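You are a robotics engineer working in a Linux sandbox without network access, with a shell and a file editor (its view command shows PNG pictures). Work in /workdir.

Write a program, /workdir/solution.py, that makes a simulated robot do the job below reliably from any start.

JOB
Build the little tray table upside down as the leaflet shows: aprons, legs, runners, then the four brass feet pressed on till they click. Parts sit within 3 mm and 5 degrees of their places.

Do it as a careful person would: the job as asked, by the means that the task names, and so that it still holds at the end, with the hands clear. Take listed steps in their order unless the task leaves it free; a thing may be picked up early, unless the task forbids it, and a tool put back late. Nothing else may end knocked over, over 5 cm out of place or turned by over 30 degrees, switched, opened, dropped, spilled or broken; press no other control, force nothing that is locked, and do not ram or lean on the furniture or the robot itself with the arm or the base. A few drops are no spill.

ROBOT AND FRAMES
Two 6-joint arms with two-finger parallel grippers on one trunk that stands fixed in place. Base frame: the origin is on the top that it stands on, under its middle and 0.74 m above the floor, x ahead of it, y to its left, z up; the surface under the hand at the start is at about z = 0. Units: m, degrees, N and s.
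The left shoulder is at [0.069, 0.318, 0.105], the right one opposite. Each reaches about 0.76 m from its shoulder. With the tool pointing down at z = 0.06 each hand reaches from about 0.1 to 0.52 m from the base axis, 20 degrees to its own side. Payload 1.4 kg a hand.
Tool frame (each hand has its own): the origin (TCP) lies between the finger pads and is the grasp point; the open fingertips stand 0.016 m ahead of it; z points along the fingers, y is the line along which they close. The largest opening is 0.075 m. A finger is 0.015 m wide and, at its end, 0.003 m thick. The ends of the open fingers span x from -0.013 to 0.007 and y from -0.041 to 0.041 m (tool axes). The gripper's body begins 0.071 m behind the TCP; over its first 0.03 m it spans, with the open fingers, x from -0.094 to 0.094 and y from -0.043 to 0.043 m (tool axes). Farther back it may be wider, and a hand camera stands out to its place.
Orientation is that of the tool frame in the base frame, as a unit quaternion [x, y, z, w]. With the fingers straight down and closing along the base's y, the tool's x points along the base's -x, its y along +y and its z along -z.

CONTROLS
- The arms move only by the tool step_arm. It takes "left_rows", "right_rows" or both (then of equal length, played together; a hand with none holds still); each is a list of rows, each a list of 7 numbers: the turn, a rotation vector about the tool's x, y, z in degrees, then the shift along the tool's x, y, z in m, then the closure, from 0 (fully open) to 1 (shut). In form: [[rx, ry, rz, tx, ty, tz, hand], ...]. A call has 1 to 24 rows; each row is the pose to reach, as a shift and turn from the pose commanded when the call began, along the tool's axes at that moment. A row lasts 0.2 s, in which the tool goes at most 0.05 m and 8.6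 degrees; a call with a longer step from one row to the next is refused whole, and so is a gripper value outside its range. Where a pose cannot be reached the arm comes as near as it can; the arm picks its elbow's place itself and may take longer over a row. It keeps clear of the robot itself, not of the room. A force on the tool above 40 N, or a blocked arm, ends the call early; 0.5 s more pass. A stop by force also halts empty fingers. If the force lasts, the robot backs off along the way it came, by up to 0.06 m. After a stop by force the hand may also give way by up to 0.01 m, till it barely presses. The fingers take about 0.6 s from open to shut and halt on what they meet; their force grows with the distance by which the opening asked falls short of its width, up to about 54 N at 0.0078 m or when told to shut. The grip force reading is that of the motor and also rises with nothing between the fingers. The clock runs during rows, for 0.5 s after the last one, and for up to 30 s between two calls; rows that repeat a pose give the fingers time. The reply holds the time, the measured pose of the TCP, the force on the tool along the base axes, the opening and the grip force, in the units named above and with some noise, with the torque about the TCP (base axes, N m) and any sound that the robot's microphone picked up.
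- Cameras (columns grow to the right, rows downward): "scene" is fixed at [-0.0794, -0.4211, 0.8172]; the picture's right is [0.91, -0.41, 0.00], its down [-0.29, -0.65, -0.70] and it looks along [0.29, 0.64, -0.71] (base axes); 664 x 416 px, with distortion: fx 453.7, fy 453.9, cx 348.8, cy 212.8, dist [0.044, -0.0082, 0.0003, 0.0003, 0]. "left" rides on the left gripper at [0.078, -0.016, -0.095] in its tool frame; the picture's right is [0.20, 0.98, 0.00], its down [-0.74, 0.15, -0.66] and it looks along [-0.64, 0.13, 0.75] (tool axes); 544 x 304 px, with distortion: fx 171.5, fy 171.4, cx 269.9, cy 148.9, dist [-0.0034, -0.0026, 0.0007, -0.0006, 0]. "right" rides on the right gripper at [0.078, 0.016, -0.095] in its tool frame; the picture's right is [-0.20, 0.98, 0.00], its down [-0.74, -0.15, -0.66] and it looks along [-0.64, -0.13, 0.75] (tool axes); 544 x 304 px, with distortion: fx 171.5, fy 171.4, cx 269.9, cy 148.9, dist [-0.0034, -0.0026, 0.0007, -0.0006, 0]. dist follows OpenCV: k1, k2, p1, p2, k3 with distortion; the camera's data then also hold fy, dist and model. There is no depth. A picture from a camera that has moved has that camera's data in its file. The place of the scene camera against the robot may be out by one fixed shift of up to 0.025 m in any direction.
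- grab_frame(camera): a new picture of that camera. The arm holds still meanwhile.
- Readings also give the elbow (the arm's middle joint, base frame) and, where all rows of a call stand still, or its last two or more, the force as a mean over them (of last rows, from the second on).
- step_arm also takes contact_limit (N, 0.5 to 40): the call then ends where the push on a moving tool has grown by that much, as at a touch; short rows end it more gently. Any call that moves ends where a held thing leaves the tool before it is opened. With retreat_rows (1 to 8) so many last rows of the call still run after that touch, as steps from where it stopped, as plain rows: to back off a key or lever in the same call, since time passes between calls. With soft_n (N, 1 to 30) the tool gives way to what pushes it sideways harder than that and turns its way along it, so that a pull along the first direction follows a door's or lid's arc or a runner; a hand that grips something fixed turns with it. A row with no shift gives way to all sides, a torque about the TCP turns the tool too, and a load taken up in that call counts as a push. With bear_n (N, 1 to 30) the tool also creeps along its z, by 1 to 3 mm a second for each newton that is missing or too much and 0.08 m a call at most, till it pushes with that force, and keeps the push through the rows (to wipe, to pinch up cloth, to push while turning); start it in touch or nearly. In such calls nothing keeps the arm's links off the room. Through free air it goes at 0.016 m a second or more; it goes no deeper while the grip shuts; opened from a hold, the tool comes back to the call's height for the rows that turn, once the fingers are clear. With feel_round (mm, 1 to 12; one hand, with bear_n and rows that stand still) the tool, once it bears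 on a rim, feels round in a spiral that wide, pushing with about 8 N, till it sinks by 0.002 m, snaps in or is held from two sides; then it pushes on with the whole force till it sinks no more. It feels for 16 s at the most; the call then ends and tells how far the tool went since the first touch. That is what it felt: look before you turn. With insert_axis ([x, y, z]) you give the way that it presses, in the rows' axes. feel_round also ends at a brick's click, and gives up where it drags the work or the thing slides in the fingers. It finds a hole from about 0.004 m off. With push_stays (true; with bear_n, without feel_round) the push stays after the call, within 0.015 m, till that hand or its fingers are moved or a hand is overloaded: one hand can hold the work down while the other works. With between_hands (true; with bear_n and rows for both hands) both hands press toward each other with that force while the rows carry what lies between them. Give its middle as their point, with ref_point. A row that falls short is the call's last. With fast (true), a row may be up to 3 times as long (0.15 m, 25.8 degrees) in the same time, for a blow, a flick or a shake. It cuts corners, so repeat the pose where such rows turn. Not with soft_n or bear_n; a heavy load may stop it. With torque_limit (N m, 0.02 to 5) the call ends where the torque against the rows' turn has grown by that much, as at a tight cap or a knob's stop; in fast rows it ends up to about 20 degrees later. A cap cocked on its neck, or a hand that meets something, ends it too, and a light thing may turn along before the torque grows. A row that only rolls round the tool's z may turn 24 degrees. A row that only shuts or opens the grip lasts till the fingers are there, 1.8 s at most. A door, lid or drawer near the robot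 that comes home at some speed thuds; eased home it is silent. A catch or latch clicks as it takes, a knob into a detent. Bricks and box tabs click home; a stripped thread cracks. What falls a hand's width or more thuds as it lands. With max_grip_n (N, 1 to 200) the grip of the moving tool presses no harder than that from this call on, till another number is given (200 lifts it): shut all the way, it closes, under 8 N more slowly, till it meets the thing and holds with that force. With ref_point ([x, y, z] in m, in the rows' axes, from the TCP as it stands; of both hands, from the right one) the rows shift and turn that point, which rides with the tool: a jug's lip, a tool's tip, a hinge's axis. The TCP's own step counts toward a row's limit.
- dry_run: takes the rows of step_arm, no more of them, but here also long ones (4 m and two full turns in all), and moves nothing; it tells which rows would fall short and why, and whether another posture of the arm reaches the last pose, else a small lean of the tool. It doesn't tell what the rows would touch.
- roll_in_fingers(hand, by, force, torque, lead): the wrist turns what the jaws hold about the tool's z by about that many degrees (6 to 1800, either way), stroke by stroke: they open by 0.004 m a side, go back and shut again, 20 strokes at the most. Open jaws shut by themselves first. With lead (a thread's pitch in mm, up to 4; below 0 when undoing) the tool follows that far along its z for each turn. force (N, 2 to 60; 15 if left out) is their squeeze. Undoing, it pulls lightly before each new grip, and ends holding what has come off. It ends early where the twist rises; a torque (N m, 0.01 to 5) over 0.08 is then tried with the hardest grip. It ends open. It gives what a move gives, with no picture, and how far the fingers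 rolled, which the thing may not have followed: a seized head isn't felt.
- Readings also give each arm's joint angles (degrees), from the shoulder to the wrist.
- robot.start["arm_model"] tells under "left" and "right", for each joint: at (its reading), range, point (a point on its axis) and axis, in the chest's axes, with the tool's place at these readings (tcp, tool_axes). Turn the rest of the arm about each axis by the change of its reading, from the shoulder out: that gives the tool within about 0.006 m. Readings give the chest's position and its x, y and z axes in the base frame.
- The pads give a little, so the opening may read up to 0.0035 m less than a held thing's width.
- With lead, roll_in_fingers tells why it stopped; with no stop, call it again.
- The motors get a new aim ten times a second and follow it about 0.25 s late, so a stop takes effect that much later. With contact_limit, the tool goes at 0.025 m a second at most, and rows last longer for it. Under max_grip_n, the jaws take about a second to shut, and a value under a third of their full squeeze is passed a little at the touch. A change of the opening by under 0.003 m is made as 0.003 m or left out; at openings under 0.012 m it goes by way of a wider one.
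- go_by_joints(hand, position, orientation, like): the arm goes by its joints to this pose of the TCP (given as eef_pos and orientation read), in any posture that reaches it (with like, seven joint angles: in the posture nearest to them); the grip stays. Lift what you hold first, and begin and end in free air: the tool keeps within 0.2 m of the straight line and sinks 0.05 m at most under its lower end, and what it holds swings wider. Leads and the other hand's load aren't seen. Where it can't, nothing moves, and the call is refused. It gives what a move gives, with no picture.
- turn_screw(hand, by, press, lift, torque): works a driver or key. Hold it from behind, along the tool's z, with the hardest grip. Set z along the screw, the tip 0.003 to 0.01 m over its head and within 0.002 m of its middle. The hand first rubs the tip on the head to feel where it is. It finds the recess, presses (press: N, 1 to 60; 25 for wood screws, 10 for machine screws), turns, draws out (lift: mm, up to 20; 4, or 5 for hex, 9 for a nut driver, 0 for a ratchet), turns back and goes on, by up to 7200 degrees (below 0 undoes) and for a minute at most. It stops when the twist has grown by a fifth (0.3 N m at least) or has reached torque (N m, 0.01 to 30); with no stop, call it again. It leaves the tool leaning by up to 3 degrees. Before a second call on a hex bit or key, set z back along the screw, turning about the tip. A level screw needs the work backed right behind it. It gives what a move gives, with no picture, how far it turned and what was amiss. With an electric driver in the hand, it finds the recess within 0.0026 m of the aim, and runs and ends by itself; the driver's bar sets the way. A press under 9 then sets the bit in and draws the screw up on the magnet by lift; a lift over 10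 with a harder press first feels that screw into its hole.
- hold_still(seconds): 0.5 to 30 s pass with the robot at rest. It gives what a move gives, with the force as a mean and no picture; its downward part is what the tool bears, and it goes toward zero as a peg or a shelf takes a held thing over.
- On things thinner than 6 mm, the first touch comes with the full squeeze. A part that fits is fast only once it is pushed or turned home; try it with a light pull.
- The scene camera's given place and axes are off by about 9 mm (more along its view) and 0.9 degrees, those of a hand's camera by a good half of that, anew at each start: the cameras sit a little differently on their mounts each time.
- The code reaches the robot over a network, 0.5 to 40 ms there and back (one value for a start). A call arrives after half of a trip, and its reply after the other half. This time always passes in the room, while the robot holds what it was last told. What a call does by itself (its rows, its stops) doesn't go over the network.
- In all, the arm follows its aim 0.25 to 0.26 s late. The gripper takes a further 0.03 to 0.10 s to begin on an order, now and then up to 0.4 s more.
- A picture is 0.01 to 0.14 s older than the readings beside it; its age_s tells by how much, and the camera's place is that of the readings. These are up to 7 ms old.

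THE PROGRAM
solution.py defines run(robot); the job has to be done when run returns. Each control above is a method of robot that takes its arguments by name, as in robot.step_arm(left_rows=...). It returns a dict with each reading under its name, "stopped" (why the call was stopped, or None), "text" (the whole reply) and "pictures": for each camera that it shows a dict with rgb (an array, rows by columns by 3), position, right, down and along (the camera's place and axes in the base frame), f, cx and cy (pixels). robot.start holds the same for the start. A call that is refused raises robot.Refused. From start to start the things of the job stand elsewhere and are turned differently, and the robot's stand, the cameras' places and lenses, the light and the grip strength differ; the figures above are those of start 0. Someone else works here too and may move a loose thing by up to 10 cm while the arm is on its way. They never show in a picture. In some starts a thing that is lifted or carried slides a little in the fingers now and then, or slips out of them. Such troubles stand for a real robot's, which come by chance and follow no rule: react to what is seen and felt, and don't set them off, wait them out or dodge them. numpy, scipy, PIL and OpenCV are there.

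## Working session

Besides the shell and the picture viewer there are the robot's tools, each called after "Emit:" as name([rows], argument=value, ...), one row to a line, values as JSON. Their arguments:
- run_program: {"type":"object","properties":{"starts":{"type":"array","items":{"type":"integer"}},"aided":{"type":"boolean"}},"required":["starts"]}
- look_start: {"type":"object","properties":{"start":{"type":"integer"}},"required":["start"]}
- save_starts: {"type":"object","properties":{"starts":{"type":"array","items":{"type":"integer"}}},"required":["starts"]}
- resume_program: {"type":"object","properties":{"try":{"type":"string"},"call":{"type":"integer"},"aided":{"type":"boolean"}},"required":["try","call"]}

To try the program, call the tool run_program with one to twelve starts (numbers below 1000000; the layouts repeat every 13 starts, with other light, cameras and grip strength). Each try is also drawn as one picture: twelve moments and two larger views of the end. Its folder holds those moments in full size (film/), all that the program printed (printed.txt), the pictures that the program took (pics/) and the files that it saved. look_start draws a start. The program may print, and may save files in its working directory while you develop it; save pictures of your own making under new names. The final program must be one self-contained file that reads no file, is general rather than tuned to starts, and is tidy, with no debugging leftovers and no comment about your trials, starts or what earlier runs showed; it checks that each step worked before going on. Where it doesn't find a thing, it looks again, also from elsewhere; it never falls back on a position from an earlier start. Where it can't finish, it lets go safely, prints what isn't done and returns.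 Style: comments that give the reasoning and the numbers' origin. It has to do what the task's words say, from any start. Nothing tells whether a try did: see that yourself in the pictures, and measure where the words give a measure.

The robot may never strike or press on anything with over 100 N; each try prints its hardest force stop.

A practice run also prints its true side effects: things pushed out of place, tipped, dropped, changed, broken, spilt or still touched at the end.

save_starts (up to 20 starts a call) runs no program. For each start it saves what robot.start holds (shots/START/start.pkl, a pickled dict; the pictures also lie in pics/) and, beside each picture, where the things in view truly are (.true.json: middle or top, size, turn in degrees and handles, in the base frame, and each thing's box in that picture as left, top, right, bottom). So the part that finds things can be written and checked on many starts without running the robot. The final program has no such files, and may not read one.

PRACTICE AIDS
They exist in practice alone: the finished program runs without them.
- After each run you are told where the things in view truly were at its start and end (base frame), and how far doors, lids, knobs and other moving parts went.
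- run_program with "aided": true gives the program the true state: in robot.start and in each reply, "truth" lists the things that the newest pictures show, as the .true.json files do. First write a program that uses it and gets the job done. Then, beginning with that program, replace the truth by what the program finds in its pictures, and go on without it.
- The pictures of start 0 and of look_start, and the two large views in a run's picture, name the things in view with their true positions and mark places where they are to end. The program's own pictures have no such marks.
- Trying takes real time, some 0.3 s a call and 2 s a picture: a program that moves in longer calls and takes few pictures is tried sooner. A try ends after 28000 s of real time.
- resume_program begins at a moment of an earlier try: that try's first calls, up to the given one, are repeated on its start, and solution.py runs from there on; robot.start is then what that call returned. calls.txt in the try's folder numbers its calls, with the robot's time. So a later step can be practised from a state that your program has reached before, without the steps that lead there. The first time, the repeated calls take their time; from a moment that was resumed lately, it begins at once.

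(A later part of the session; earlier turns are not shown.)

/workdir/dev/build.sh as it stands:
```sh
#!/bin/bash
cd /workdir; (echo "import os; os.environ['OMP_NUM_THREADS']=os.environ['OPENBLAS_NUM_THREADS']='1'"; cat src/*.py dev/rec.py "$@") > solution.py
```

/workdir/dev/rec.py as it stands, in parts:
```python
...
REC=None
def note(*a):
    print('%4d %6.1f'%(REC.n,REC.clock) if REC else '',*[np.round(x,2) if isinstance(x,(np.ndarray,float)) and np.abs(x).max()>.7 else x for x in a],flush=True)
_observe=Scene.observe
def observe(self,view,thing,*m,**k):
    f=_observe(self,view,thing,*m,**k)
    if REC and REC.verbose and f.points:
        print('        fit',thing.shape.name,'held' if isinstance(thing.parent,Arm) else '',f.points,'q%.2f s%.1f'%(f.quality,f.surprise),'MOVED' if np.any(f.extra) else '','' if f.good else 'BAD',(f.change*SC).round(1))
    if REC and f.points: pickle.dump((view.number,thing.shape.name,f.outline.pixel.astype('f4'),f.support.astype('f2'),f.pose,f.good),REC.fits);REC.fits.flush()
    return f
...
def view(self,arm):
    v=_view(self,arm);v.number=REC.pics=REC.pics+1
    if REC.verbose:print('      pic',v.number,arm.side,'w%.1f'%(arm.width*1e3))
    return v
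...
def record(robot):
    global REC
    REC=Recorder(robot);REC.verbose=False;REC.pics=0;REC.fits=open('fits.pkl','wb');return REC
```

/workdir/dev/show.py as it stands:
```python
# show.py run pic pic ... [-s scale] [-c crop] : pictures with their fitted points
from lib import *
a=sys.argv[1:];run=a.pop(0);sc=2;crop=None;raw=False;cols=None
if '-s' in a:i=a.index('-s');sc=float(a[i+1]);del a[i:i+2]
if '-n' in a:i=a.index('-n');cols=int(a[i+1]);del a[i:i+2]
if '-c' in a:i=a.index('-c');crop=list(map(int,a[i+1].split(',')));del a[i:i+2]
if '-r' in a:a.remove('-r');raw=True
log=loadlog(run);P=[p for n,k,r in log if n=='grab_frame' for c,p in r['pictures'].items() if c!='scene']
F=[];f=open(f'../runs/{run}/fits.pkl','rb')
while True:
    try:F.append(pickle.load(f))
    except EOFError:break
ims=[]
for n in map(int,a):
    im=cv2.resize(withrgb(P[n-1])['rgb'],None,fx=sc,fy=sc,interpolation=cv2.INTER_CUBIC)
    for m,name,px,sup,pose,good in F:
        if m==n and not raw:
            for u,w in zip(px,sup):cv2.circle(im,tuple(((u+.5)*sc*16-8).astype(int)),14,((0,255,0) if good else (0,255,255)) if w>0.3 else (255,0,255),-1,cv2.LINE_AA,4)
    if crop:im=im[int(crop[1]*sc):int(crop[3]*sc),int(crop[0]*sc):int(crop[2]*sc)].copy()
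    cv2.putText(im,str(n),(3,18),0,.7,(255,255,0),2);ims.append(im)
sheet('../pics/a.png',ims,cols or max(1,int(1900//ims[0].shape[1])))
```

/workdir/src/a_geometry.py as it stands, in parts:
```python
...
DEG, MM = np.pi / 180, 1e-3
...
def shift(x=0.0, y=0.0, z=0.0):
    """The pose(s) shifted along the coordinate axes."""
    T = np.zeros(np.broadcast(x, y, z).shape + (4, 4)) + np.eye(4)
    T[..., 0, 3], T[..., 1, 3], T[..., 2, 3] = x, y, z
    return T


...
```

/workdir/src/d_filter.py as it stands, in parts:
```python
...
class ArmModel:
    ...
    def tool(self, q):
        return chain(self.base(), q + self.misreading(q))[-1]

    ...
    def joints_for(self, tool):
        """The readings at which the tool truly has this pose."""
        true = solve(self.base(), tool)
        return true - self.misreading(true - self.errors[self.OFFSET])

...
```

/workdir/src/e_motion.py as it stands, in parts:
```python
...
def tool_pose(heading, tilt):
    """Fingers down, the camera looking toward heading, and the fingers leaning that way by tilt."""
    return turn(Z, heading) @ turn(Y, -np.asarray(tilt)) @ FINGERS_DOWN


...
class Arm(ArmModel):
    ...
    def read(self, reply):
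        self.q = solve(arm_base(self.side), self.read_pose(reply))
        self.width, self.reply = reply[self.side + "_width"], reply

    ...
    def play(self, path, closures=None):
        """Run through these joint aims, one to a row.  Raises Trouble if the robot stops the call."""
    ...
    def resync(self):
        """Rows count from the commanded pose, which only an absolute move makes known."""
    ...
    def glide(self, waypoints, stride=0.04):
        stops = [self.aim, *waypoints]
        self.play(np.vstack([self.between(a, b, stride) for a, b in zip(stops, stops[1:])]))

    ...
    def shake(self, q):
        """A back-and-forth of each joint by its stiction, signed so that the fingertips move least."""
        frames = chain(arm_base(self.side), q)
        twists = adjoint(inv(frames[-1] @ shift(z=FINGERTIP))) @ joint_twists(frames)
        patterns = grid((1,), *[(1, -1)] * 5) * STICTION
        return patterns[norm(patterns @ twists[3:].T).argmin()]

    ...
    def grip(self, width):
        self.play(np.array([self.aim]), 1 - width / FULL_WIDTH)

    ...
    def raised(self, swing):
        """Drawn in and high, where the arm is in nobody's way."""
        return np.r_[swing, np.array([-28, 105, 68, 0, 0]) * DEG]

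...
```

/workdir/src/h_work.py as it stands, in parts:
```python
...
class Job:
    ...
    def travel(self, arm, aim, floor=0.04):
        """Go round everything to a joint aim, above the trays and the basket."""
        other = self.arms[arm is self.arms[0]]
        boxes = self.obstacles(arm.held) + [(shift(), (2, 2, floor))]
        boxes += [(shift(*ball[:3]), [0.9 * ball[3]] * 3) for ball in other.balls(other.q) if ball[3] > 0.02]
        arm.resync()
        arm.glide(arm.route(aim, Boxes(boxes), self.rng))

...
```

View /workdir/pics/a.png

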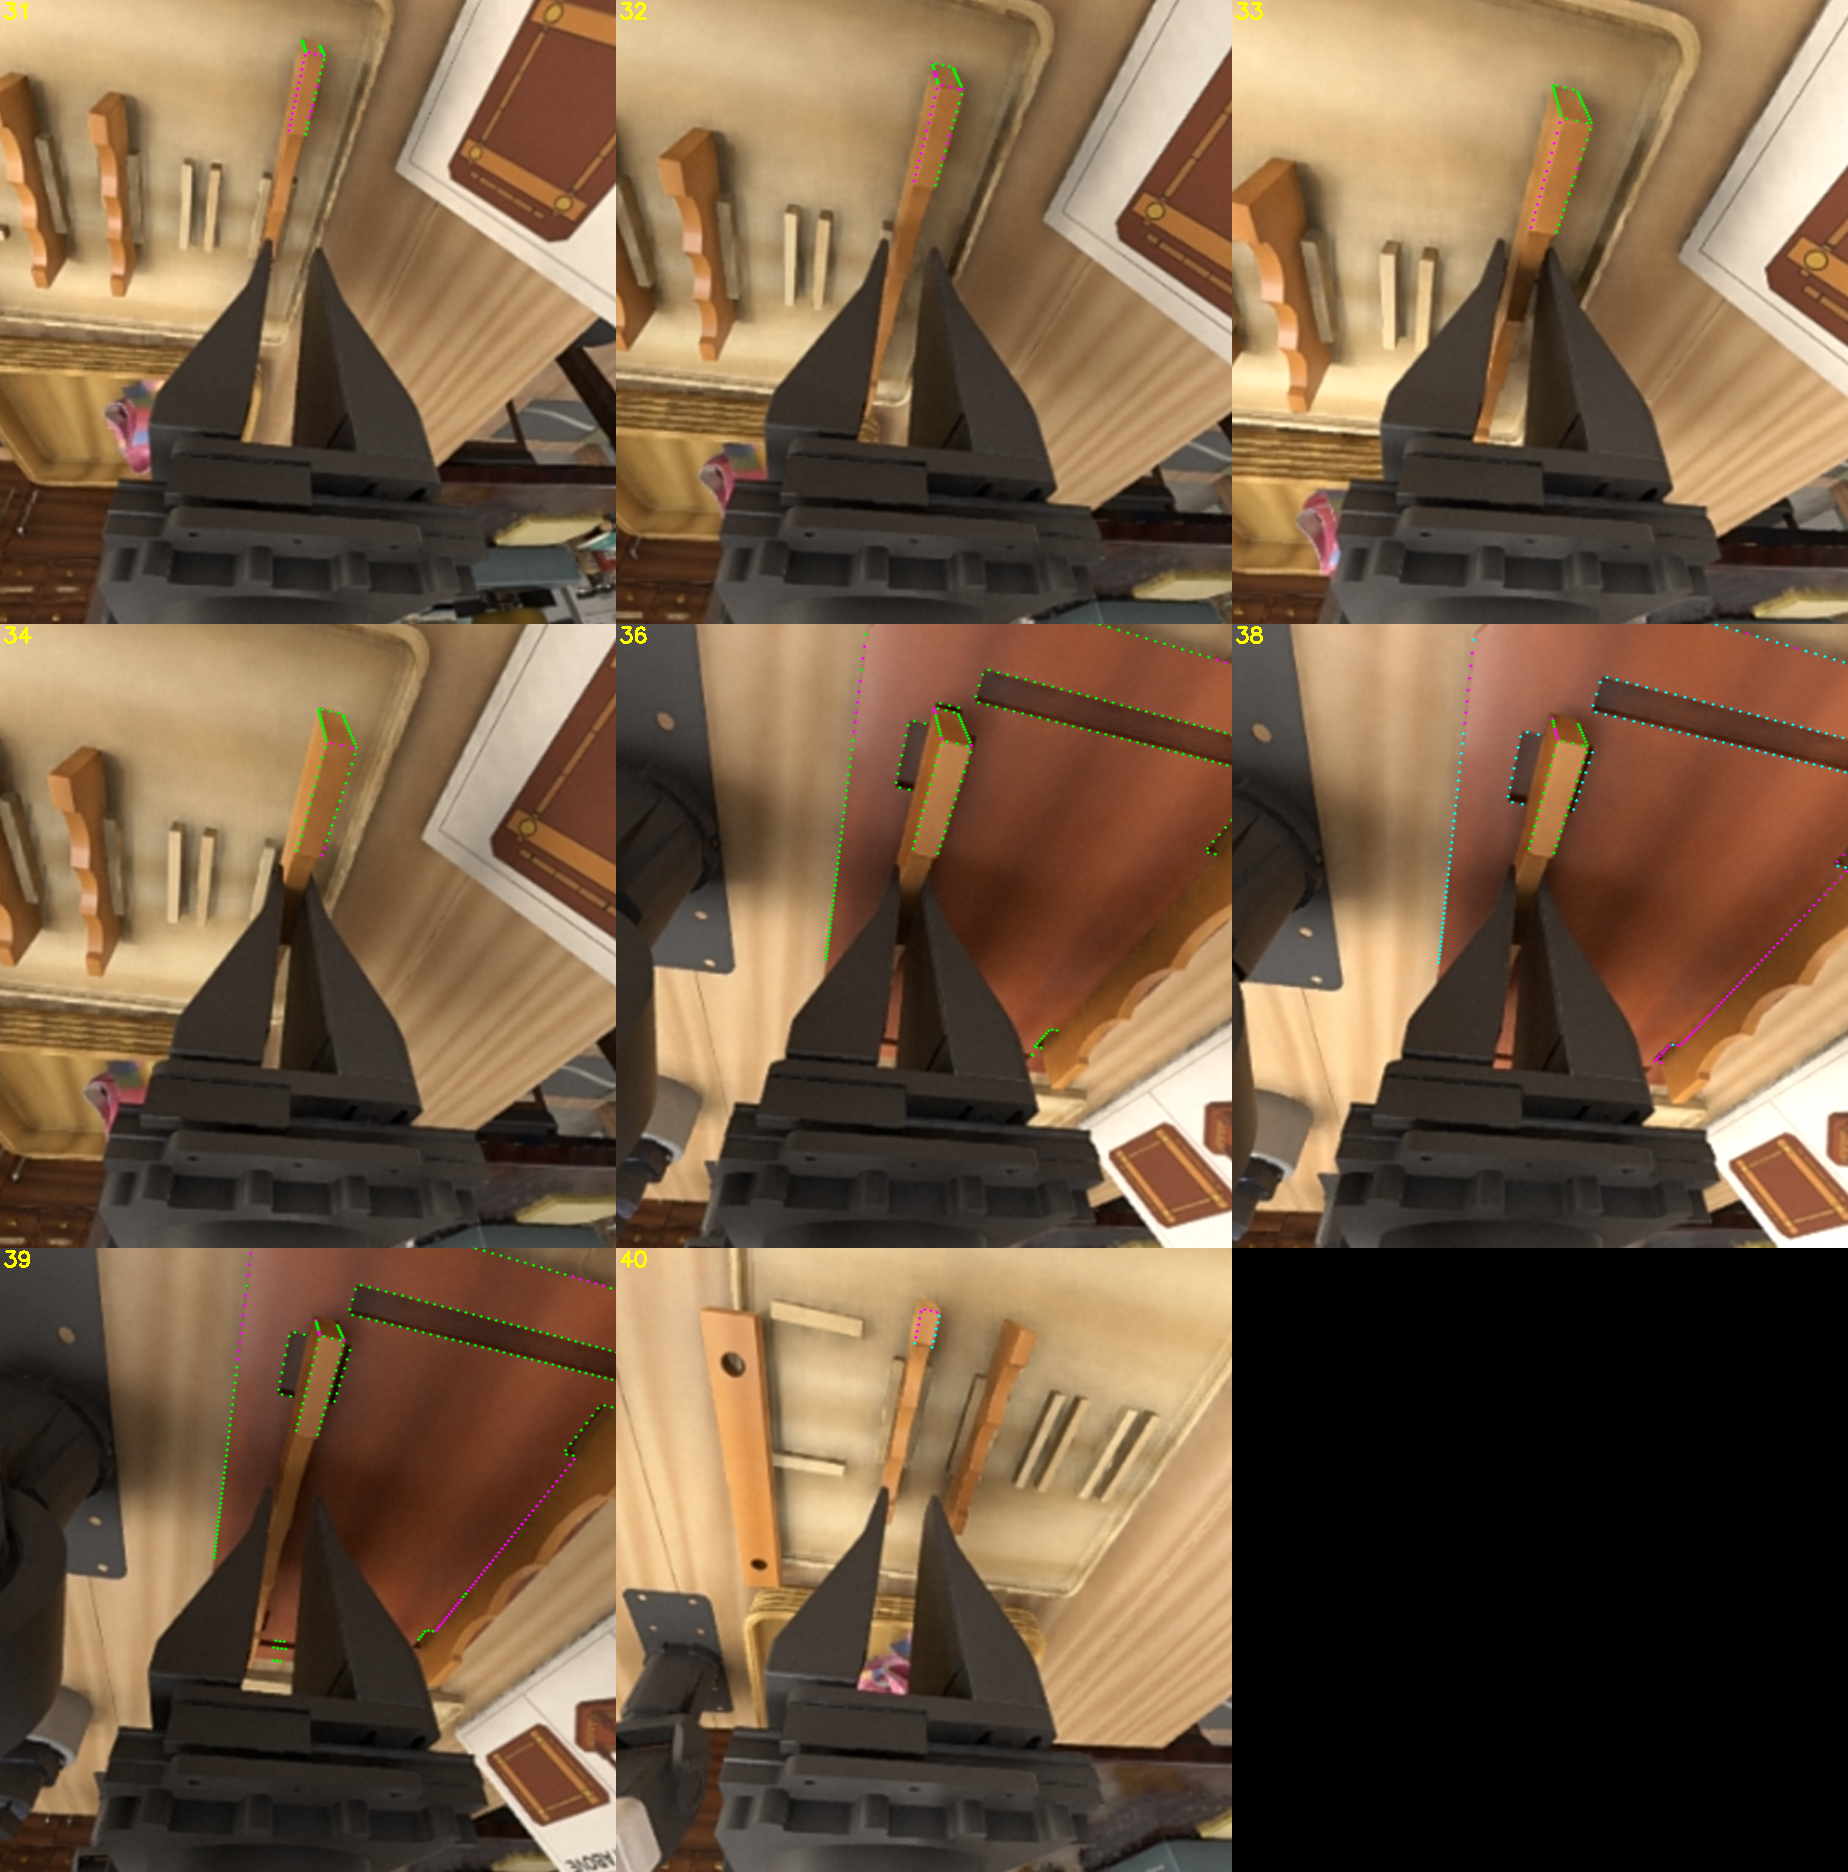

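```bash
cd /workdir && for s in 14 15 22; do echo $s; grep "MOVE \|lowered\|down\|released" runs/009_start$s/printed.txt | cut -c1-130 | head -14; done; grep -A60 "235.7 MOVE" runs/009_start13/printed.txt | cut -c1-120 | grep "fit\|pic" | head -40
```

```text
14
  48   65.5 MOVE long apron right [ 0.3665 -0.1715  0.0046] [ 0.    -0.066  0.01 ] True 1.15 [  7.85   0.   179.83 -43.39  -0.   -
  70  108.1 lowered [ 0.06  0.04  0.09 -0.97 -0.63  4.43]
  71  110.8 down [ 0.02  0.68 -0.   -1.85 -0.05  1.38]
  79  123.7 lowered [-0.09  0.61 -0.03 -1.32  0.66  1.76]
  83  130.4 lowered [-0.04  0.47  0.09 -1.7  -0.43  1.53]
  87  136.9 lowered [-0.07  0.47 -0.04 -1.28 -0.08  1.12]
  93  146.4 lowered [-0.04  0.41 -0.13 -1.22  1.2   0.75]
  97  152.9 lowered [-0.15  0.32 -0.1  -1.25  0.34  1.76]
    (self.insert if move.final else self.put_down)(kind, move)
15
  48   64.5 MOVE long apron right [ 0.3596 -0.4655  0.0048] [ 0.    -0.066  0.01 ] True 0.96 [  0.     5.     0.    40.61   0.   -
  65   96.0 lowered [-0.04 -0.31  0.1   0.38 -0.33  2.41]
  66   98.7 down [ 0.21 -0.39  0.2   1.41  0.48 -0.46]
  71  102.0 released [  0.34  -0.71   0.23   1.25 -65.4    9.31]
  71  102.0 MOVE long apron right [ 0.4046 -0.4659  0.0048] [0.    0.066 0.01 ] True 0.96 [  0.     5.     0.    40.61   0.   -27.
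  89  132.6 lowered [-0.07  0.17  0.02 -0.61 -0.87  3.35]
  90  135.3 down [ 0.42 -0.23 -0.02 -0.24  0.25  2.85]
  96  145.0 lowered [ 0.39 -0.76  0.09  1.1   0.33  2.6 ]
 100  151.3 lowered [ 0.24 -0.77  0.03  1.39 -0.55  3.11]
 104  157.9 lowered [ 0.34 -0.61  0.06  0.78  0.36  2.85]
 108  164.3 lowered [ 0.33 -0.64  0.07  0.84 -0.07  2.7 ]
 116  176.8 lowered [ 0.37 -0.73  0.29  0.43  0.6   1.98]
    (self.insert if move.final else self.put_down)(kind, move)
22
  48   65.3 MOVE long apron left [ 0.3169 -0.0255  0.005 ] [0.    0.066 0.01 ] True 1.02 [  0.     5.     0.    40.61   0.   -27.9
  70  107.1 lowered [ 0.23 -0.   -0.23  0.63  0.27  2.65]
  71  109.9 down [ 0.47 -0.23 -0.24  1.04  0.89 -1.28]
  76  113.2 released [ 0.2  -0.28 -0.11  0.71 66.5   8.79]
  76  113.2 MOVE long apron left [ 0.3622 -0.0266  0.0047] [ 0.    -0.066  0.01 ] True 1.08 [  0.    0.    0.   42.    0.  -27.5]
  94  141.3 lowered [-0.32  0.1   0.   -0.06 -0.16  1.46]
  95  144.1 down [ 0.25  0.19 -0.23  0.15  0.1  -1.72]
 100  147.8 released [ -0.04   0.08  -0.08   0.47 -65.89   8.35]
 100  147.8 MOVE short apron left [ 0.2268 -0.0221  0.0048] [0.108 0.    0.01 ] True 1.01 [  0.     5.     0.    -1.39   0.   -27.
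      pic 59 left w31.2
        fit top  231 q0.90 s0.8   [-0.   0.   0.1 -0.4 -0.  -0.1]
        fit leg  145 q0.50 s0.9   [-0.1 -0.1  0.  -0.2  0.3 -0.3]
      pic 60 left w31.2
        fit top  172 q0.91 s0.6   [-0.  -0.   0.  -0.  -0.2  0. ]
        fit leg  145 q0.53 s0.5   [-0.   0.  -0.   0.1  0.   0.1]
      pic 61 left w31.2
        fit top  78 q0.91 s1.4   [-0.   0.   0.1 -0.6  0.  -0.1]
        fit leg  147 q0.51 s0.5   [-0.  -0.  -0.1  0.1 -0.1 -0.1]
      pic 62 left w17.5
        fit top  127 q0.92 s2.2   [-0.  -0.1 -0.1  0.8 -0.4  0.3]
        fit leg held 89 q0.64 s2.1   [ 0.5 -0.7 -0.8  1.9  0.6  0.3]
      pic 63 left w17.5
        fit top  199 q0.79 s1.0   [ 0.  -0.  -0.1  0.5 -0.1 -0. ]
        fit leg held 89 q0.57 s1.0   [ 0.  -0.  -0.1  0.2  0.1 -0.1]
      pic 64 left w17.5
        fit top  210 q0.79 s1.7   [-0.1  0.   0.  -0.6 -0.3 -0. ]
        fit leg held 88 q0.52 s0.5   [-0.   0.   0.1  0.1  0.  -0.1]
      pic 65 left w17.5
        fit top  202 q0.80 s0.6   [ 0.  -0.  -0.   0.2  0.   0. ]
        fit leg held 89 q0.49 s0.6   [-0.  -0.  -0.1  0.1  0.  -0. ]
      pic 66 left w17.5
        fit top  204 q0.79 s0.9   [ 0.   0.  -0.  -0.   0.1 -0.1]
        fit leg held 89 q0.45 s0.5   [-0.   0.  -0.   0.   0.  -0.1]
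      pic 67 left w17.5
        fit top  133 q0.74 s1.0   [-0.  -0.   0.1 -0.2  0.1 -0.1]
        fit leg held 67 q0.48 s0.3   [-0.   0.  -0.1 -0.  -0.  -0. ]
      pic 68 left w31.6
        fit top  250 q0.81 s1.7   [-0.  -0.  -0.   0.1 -0.3  0.2]
        fit leg  123 q0.36 s0.7  BAD [-0.5 -0.3  0.  -0.2 -0.1 -0.1]
      pic 69 left w31.6
        fit top  190 q0.91 s2.2   [-0.   0.   0.1 -1.2 -0.3 -0.3]
        fit leg  145 q0.48 s1.0   [-0.1 -0.1  0.   0.4 -0.2 -0. ]
      pic 70 left w31.6
        fit top  137 q0.89 s0.7   [-0.  -0.   0.   0.3  0.1  0.1]
        fit leg  168 q0.55 s0.5   [-0.  -0.  -0.1  0.1  0.2 -0.1]
      pic 71 left w31.6
        fit top  118 q0.90 s0.7   [ 0.  -0.  -0.  -0.1 -0.1 -0.1]
        fit leg  161 q0.57 s0.6   [-0.  -0.  -0.1  0.1 -0.1 -0.1]
      pic 72 left w17.2
```

```bash
cd /workdir/dev && python3 show.py 009_start13 59 60 61 62 63 66 67 68 100 101 102 103 -s 2.2 -c 160,40,380,280 -n 4
```

```text
(no output)
```

View /workdir/pics/a.png

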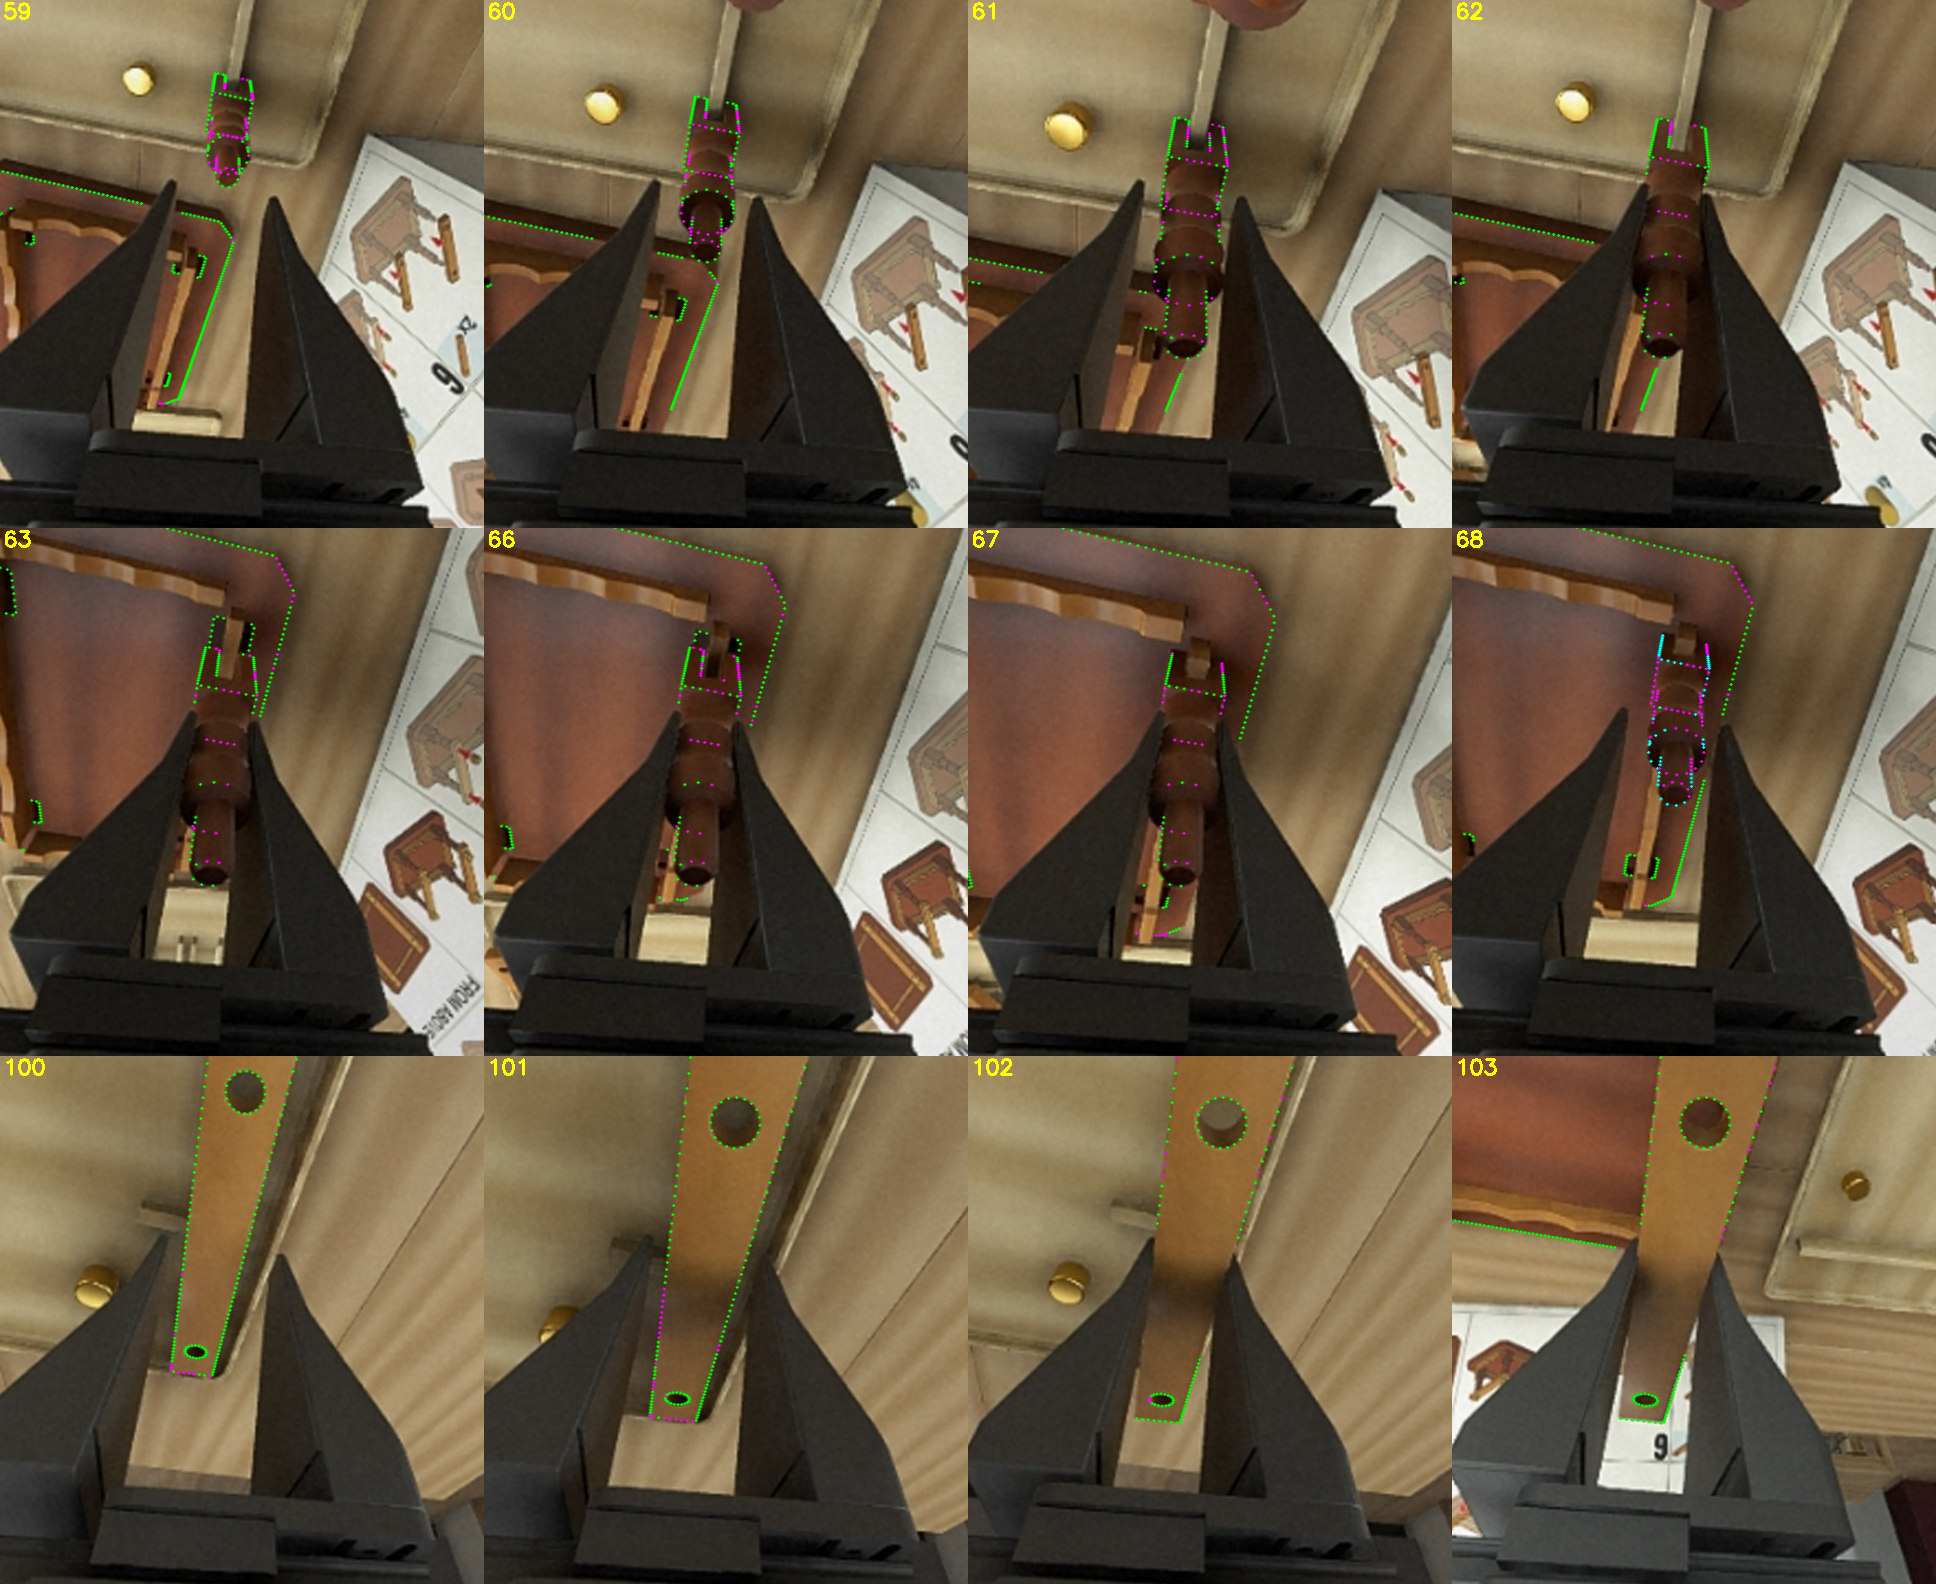

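```bash
cd /workdir/dev && grep -A48 "102.0 MOVE" ../runs/009_start15/printed.txt | cut -c1-130; python3 show.py 009_start15 31 32 33 35 36 37 48 -s 3 -c 200,0,340,250 -n 4
```

```text
  71  102.0 MOVE long apron right [ 0.4046 -0.4659  0.0048] [0.    0.066 0.01 ] True 0.96 [  0.     5.     0.    40.61   0.   -27.
      pic 29 right w16.3
        fit long apron  16 q0.37 s0.3   [-0.  -0.   0.  -0.2  0.1 -0. ]
      pic 30 right w16.3
        fit long apron  29 q0.50 s0.5   [ 0.   0.   0.  -0.1 -0.1  0. ]
      pic 31 right w16.3
        fit long apron  29 q0.49 s0.3   [-0.  -0.   0.  -0.2  0.1 -0. ]
      pic 32 right w7.4
        fit long apron held 29 q0.58 s1.0   [ 0.1 -0.   0.4 -0.1  0.1 -0.1]
      pic 33 right w7.4
        fit top  266 q0.84 s2.2   [-0.   0.   0.1 -0.6  0.7  0.3]
        fit long apron held 29 q0.69 s0.5 MOVED  [ 0.  -1.1  0.   0.4 -0.1 -0. ]
  87  129.2 read [-0.07  0.32  0.07 -0.75 -0.27 10.48] [-0.0373  0.1689 -0.0507  0.1771  0.1529  0.1205]
      pic 34 right w7.4
        fit top  230 q0.85 s1.5   [-0.   0.  -0.  -0.2  0.   0.2]
        fit long apron held 29 q0.69 s0.4   [ 0.  -0.5 -0.   0.3 -0.1  0.2]
  88  129.2 seen [-0.02 -0.22  0.1  -0.35  0.29 10.33] 0.5924980359112751
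  89  132.6 lowered [-0.07  0.17  0.02 -0.61 -0.87  3.35]
  90  135.3 down [ 0.42 -0.23 -0.02 -0.24  0.25  2.85]
      pic 35 right w7.4
        fit top  224 q0.76 s1.4 MOVED  [ 0.  -0.   0.1  0.5  0.9 -0.2]
        fit long apron held 29 q0.81 s0.3   [ 0.  -0.3  0.   0.3 -0.   0.1]
  91  135.3 seen [ 0.56 -0.58 -0.   -0.49 -0.41  3.03]
  92  138.6 read [-0.29  0.04  0.11 -0.31 -1.04  5.65] [ 0.0169  0.0601  0.0254  0.1432 -0.201   0.0752]
      pic 36 right w7.4
        fit top  227 q0.84 s3.1   [-0.1  0.1  0.  -0.7 -0.3  0.1]
        fit long apron held 29 q0.77 s0.3   [ 0.  -0.2 -0.   0.2 -0.   0.1]
  93  138.6 seen [-0.1  -0.24  0.05  0.73 -0.37  5.58] 0.86
  94  141.7 read [-0.25 -0.01  0.21 -0.51 -0.65  5.15] [ 0.1023  0.0594  0.1397 -0.0339 -0.2052  0.0935]
      pic 37 right w7.4
        fit top  224 q0.84 s1.5 MOVED  [-0.   0.   0.1 -0.5 -0.6  0.2]
        fit long apron held 29 q0.77 s0.3   [ 0.  -0.2 -0.   0.1 -0.   0.1]
  95  141.7 seen [-0.21 -0.13  0.11  0.2  -0.19  5.11] 0.4401819537289439
  96  145.0 lowered [ 0.39 -0.76  0.09  1.1   0.33  2.6 ]
      pic 38 right w7.4
        fit top  224 q0.85 s3.5   [ 0.1 -0.1 -0.1  0.3  0.6 -0.1]
        fit long apron held 29 q0.82 s0.6   [-0.  -0.1 -0.   0.1  0.   0. ]
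  97  145.0 seen [ 0.35 -0.69  0.13  0.92 -0.2   2.68]
  98  148.0 read [-0.22 -0.05  0.06 -0.39 -0.59  5.47] [ 0.0871 -0.0191  0.0707  0.0503 -0.1946 -0.0494]
      pic 39 right w7.4
        fit top  224 q0.84 s2.4   [-0.1  0.1 -0.  -0.3 -0.3  0.2]
        fit long apron held 29 q0.80 s0.4   [-0.  -0.1 -0.   0.   0.   0. ]
  99  148.0 seen [-0.13 -0.14  0.02  0.21 -0.07  5.21] 0.23491825932236976
 100  151.3 lowered [ 0.24 -0.77  0.03  1.39 -0.55  3.11]
      pic 40 right w7.4
        fit top  224 q0.85 s1.4   [ 0.  -0.  -0.1  0.2 -0.2 -0.1]
        fit long apron held 29 q0.81 s0.4   [-0. -0. -0.  0.  0.  0.]
 101  151.3 seen [ 0.25 -0.74  0.11  1.1  -0.27  2.84]
 102  154.6 read [-0.09  0.1   0.37 -1.17 -0.15  5.14] [ 0.1399  0.0057  0.1751 -0.0297 -0.0182  0.2294]
```

View /workdir/pics/a.png

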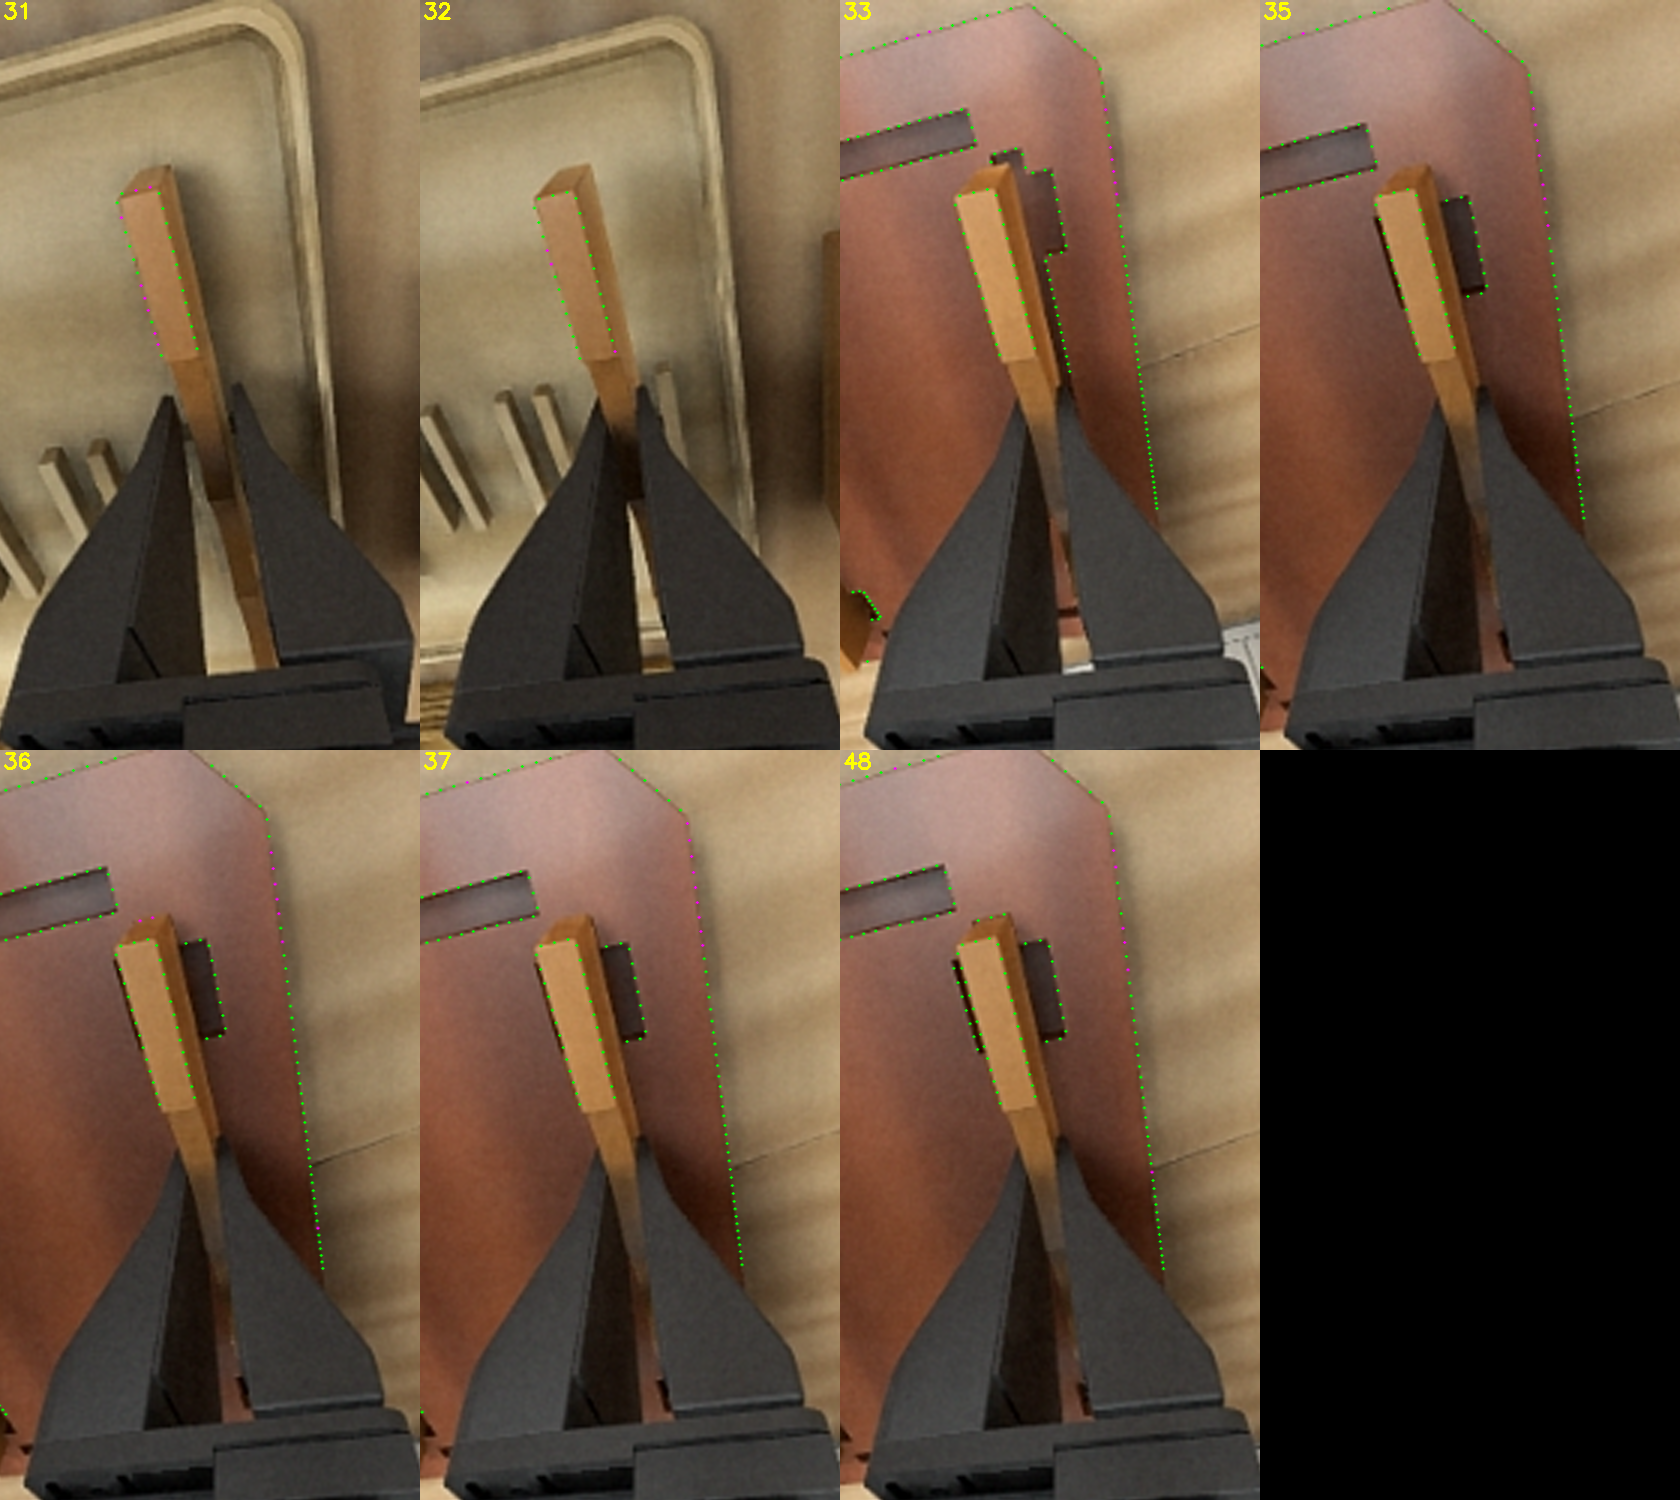

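```bash
cd /workdir && python3 - <<'E'
s=open('dev/rec.py').read()
s=s.replace("def note(*a):\n    print(","LOG=open('log.txt','w') if __name__!='lib' else None\ndef say(*a,**k):print(*a,file=LOG,flush=True)\ndef note(*a):\n    say(").replace("print('        fit'","say('        fit'").replace("print('      pic'","say('      pic'")
open('dev/rec.py','w').write(s)
E
cat > dev/x3.py <<'E'
def run(robot):
    robot=record(robot);J=Job(robot);a=J.arms[0];rng=np.random.default_rng(1)
    a.glide([a.raised(a.q[0])]);a.resync();a.grip(.01);R={}
    for P in (shift(.30,.25,.11)@tool_pose(-80*DEG,0),shift(.24,.15,.10)@tool_pose(-10*DEG,-5*DEG)):
        J.travel(a,a.joints_for(shift(z=.04)@P),.1)
        for rep in range(3):
            for amp,count,hold in ((2.5,10,1),(4,10,1),(6,10,1),(4,16,1),(2,6,2),(3,6,2),(3,8,2)):
                q=a.joints_for(P)+rng.normal(0,1,6)*.7*DEG;k=np.arange(count+1)
                a.play(np.vstack([q,np.repeat(q+a.shake(q)*(amp*(1-k/count)*(-1.)**k)[:,None],hold,0)]))
                R.setdefault((amp,count,hold),[]).append(np.r_[(a.q-q)/DEG,(a.tool(a.q)-a.tool(q))[:3,3]*1e3])
    for k,v in R.items():print(k,np.mean(v,0).round(2)[:6],np.sqrt(np.mean(np.square(v),0)).round(2))
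E
bash dev/build.sh dev/x3.py
```

```text
(no output)
```

Emit:
run_program(starts=[13,22], aided=true)

```text
start 13: the program ran to its end; ended at 161 s after 48 calls; force stops 0; side effects: none; picture: runs/010_start13/film.png
truly, at the start (base frame, m): tray table top middle [0.295, 0.228, 0.009], turned -95.0 degrees; long apron middle [0.36, -0.065, 0.021], turned -90.0 degrees; short apron middle [0.458, -0.07, 0.016], turned 81.0 degrees; foot runner middle [0.208, 0.591, 0.019], turned 93.0 degrees; long apron middle [0.405, -0.065, 0.021], turned -90.0 degrees; short apron middle [0.315, -0.065, 0.021], turned -90.0 degrees; foot runner middle [0.214, -0.099, 0.019], turned 106.0 degrees; forked leg middle [0.375, 0.65, 0.064], turned -90.0 degrees; forked leg middle [0.375, 0.58, 0.064], turned -90.0 degrees; forked leg middle [0.375, 0.51, 0.064], turned -90.0 degrees; forked leg middle [0.375, 0.44, 0.064], turned -90.0 degrees; brass foot middle [0.258, 0.63, 0.012], turned -22.0 degrees; brass foot middle [0.325, 0.559, 0.012], turned 100.0 degrees; brass foot middle [0.202, 0.42, 0.012], turned 34.0 degrees; brass foot middle [0.32, 0.44, 0.012], turned -120.0 degrees; patchwork cloth middle [0.329, -0.333, 0.024], its own corners [[0.332, -0.345, 0.006], [0.3, -0.449, 0.006], [0.359, -0.296, 0.031], [0.298, -0.28, 0.014]], 15% lying open
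truly, at the end (base frame, m): tray table top middle [0.295, 0.228, 0.009], turned -95.0 degrees; long apron middle [0.36, -0.065, 0.021], turned -90.0 degrees; short apron middle [0.458, -0.07, 0.016], turned 81.0 degrees; foot runner middle [0.208, 0.591, 0.019], turned 93.0 degrees; long apron middle [0.405, -0.065, 0.021], turned -90.0 degrees; short apron middle [0.315, -0.065, 0.021], turned -90.0 degrees; foot runner middle [0.214, -0.099, 0.019], turned 106.0 degrees; forked leg middle [0.375, 0.65, 0.064], turned -90.0 degrees; forked leg middle [0.375, 0.58, 0.064], turned -90.0 degrees; forked leg middle [0.375, 0.51, 0.064], turned -90.0 degrees; forked leg middle [0.375, 0.44, 0.064], turned -90.0 degrees; brass foot middle [0.258, 0.63, 0.012], turned -22.0 degrees; brass foot middle [0.325, 0.559, 0.012], turned 100.0 degrees; brass foot middle [0.202, 0.42, 0.012], turned 34.0 degrees; brass foot middle [0.32, 0.44, 0.012], turned -120.0 degrees; patchwork cloth middle [0.329, -0.333, 0.024], its own corners [[0.332, -0.345, 0.006], [0.3, -0.449, 0.006], [0.359, -0.296, 0.031], [0.298, -0.28, 0.014]], 15% lying open
(2.5, 10, 1) [-0.    0.08 -0.01  0.06  0.01 -0.  ] [0.09 0.11 0.07 0.08 0.07 0.11 0.31 0.23 0.41]
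(4, 10, 1) [ 0.02  0.08 -0.01  0.08 -0.03 -0.02] [0.06 0.13 0.08 0.14 0.1  0.1  0.43 0.2  0.29]
(6, 10, 1) [-0.03 -0.01  0.1  -0.07 -0.03 -0.06] [0.06 0.1  0.13 0.1  0.08 0.11 0.47 0.3  0.41]
(4, 16, 1) [ 0.01  0.   -0.01  0.06  0.01  0.  ] [0.07 0.1  0.09 0.1  0.09 0.11 0.31 0.23 0.15]
(2, 6, 2) [ 0.01  0.11  0.02 -0.01  0.05 -0.07] [0.06 0.13 0.06 0.08 0.08 0.1  0.46 0.48 0.54]
(3, 6, 2) [-0.04  0.04  0.03 -0.02  0.08  0.02] [0.1  0.1  0.13 0.06 0.14 0.12 0.46 0.45 0.54]
(3, 8, 2) [ 0.01  0.07  0.06 -0.1  -0.01 -0.06] [0.07 0.12 0.1  0.13 0.08 0.13 0.3  0.4  0.67]

start 22: the program ran to its end; ended at 158 s after 48 calls; force stops 0; side effects: none; picture: runs/010_start22/film.png
truly, at the start (base frame, m): tray table top middle [0.245, 0.28, 0.009], turned -90.0 degrees; long apron middle [0.317, -0.025, 0.021], turned -92.0 degrees; short apron middle [0.227, -0.022, 0.021], turned -92.0 degrees; foot runner middle [0.121, 0.607, 0.019], turned 166.0 degrees; long apron middle [0.362, -0.027, 0.021], turned -92.0 degrees; short apron middle [0.272, -0.023, 0.021], turned -92.0 degrees; foot runner middle [0.143, -0.07, 0.019], turned 92.0 degrees; forked leg middle [0.31, 0.687, 0.064], turned -88.0 degrees; forked leg middle [0.313, 0.617, 0.064], turned -88.0 degrees; forked leg middle [0.316, 0.547, 0.064], turned -88.0 degrees; forked leg middle [0.319, 0.477, 0.064], turned -88.0 degrees; brass foot middle [0.194, 0.683, 0.012], turned 127.0 degrees; brass foot middle [0.272, 0.561, 0.012], turned 155.0 degrees; brass foot middle [0.276, 0.596, 0.012], turned 174.0 degrees; brass foot middle [0.426, 0.534, 0.007], turned 7.0 degrees; tray table leaflet middle [0.533, 0.223, 0.133], turned -92.0 degrees
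truly, at the end (base frame, m): tray table top middle [0.245, 0.28, 0.009], turned -90.0 degrees; long apron middle [0.317, -0.025, 0.021], turned -92.0 degrees; short apron middle [0.227, -0.022, 0.021], turned -92.0 degrees; foot runner middle [0.121, 0.607, 0.019], turned 166.0 degrees; long apron middle [0.362, -0.027, 0.021], turned -92.0 degrees; foot runner middle [0.143, -0.07, 0.019], turned 92.0 degrees; forked leg middle [0.31, 0.687, 0.064], turned -88.0 degrees; forked leg middle [0.313, 0.617, 0.064], turned -88.0 degrees; forked leg middle [0.316, 0.547, 0.064], turned -88.0 degrees; forked leg middle [0.319, 0.477, 0.064], turned -88.0 degrees; brass foot middle [0.194, 0.683, 0.012], turned 127.0 degrees; brass foot middle [0.272, 0.561, 0.012], turned 155.0 degrees; brass foot middle [0.276, 0.596, 0.012], turned 174.0 degrees; brass foot middle [0.426, 0.534, 0.007], turned 7.0 degrees; patchwork cloth middle [0.279, -0.283, 0.024], its own corners [[0.282, -0.295, 0.006], [0.25, -0.399, 0.006], [0.309, -0.246, 0.031], [0.248, -0.23, 0.014]], 15% lying open; flat bamboo basket middle [0.255, -0.295, 0.018], turned -90.0 degrees
(2.5, 10, 1) [ 0.06  0.09  0.03 -0.    0.   -0.03] [0.1  0.12 0.12 0.11 0.06 0.11 0.53 0.38 0.52]
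(4, 10, 1) [ 0.04  0.06 -0.05  0.02  0.   -0.03] [0.12 0.11 0.11 0.11 0.1  0.11 0.6  0.36 0.43]
(6, 10, 1) [-0.    0.05 -0.06  0.05  0.03 -0.05] [0.1  0.11 0.12 0.11 0.04 0.12 0.38 0.33 0.34]
(4, 16, 1) [-0.02  0.08  0.02 -0.05  0.04 -0.  ] [0.1  0.11 0.11 0.1  0.1  0.12 0.45 0.31 0.43]
(2, 6, 2) [-0.01  0.05  0.08 -0.02  0.09 -0.06] [0.05 0.08 0.13 0.14 0.12 0.14 0.28 0.36 0.6 ]
(3, 6, 2) [ 0.06  0.07 -0.06 -0.    0.05 -0.11] [0.07 0.16 0.12 0.05 0.09 0.14 0.63 0.45 0.4 ]
(3, 8, 2) [-0.05  0.07 -0.03  0.07  0.1   0.01] [0.09 0.13 0.15 0.16 0.13 0.06 0.48 0.32 0.28]
```

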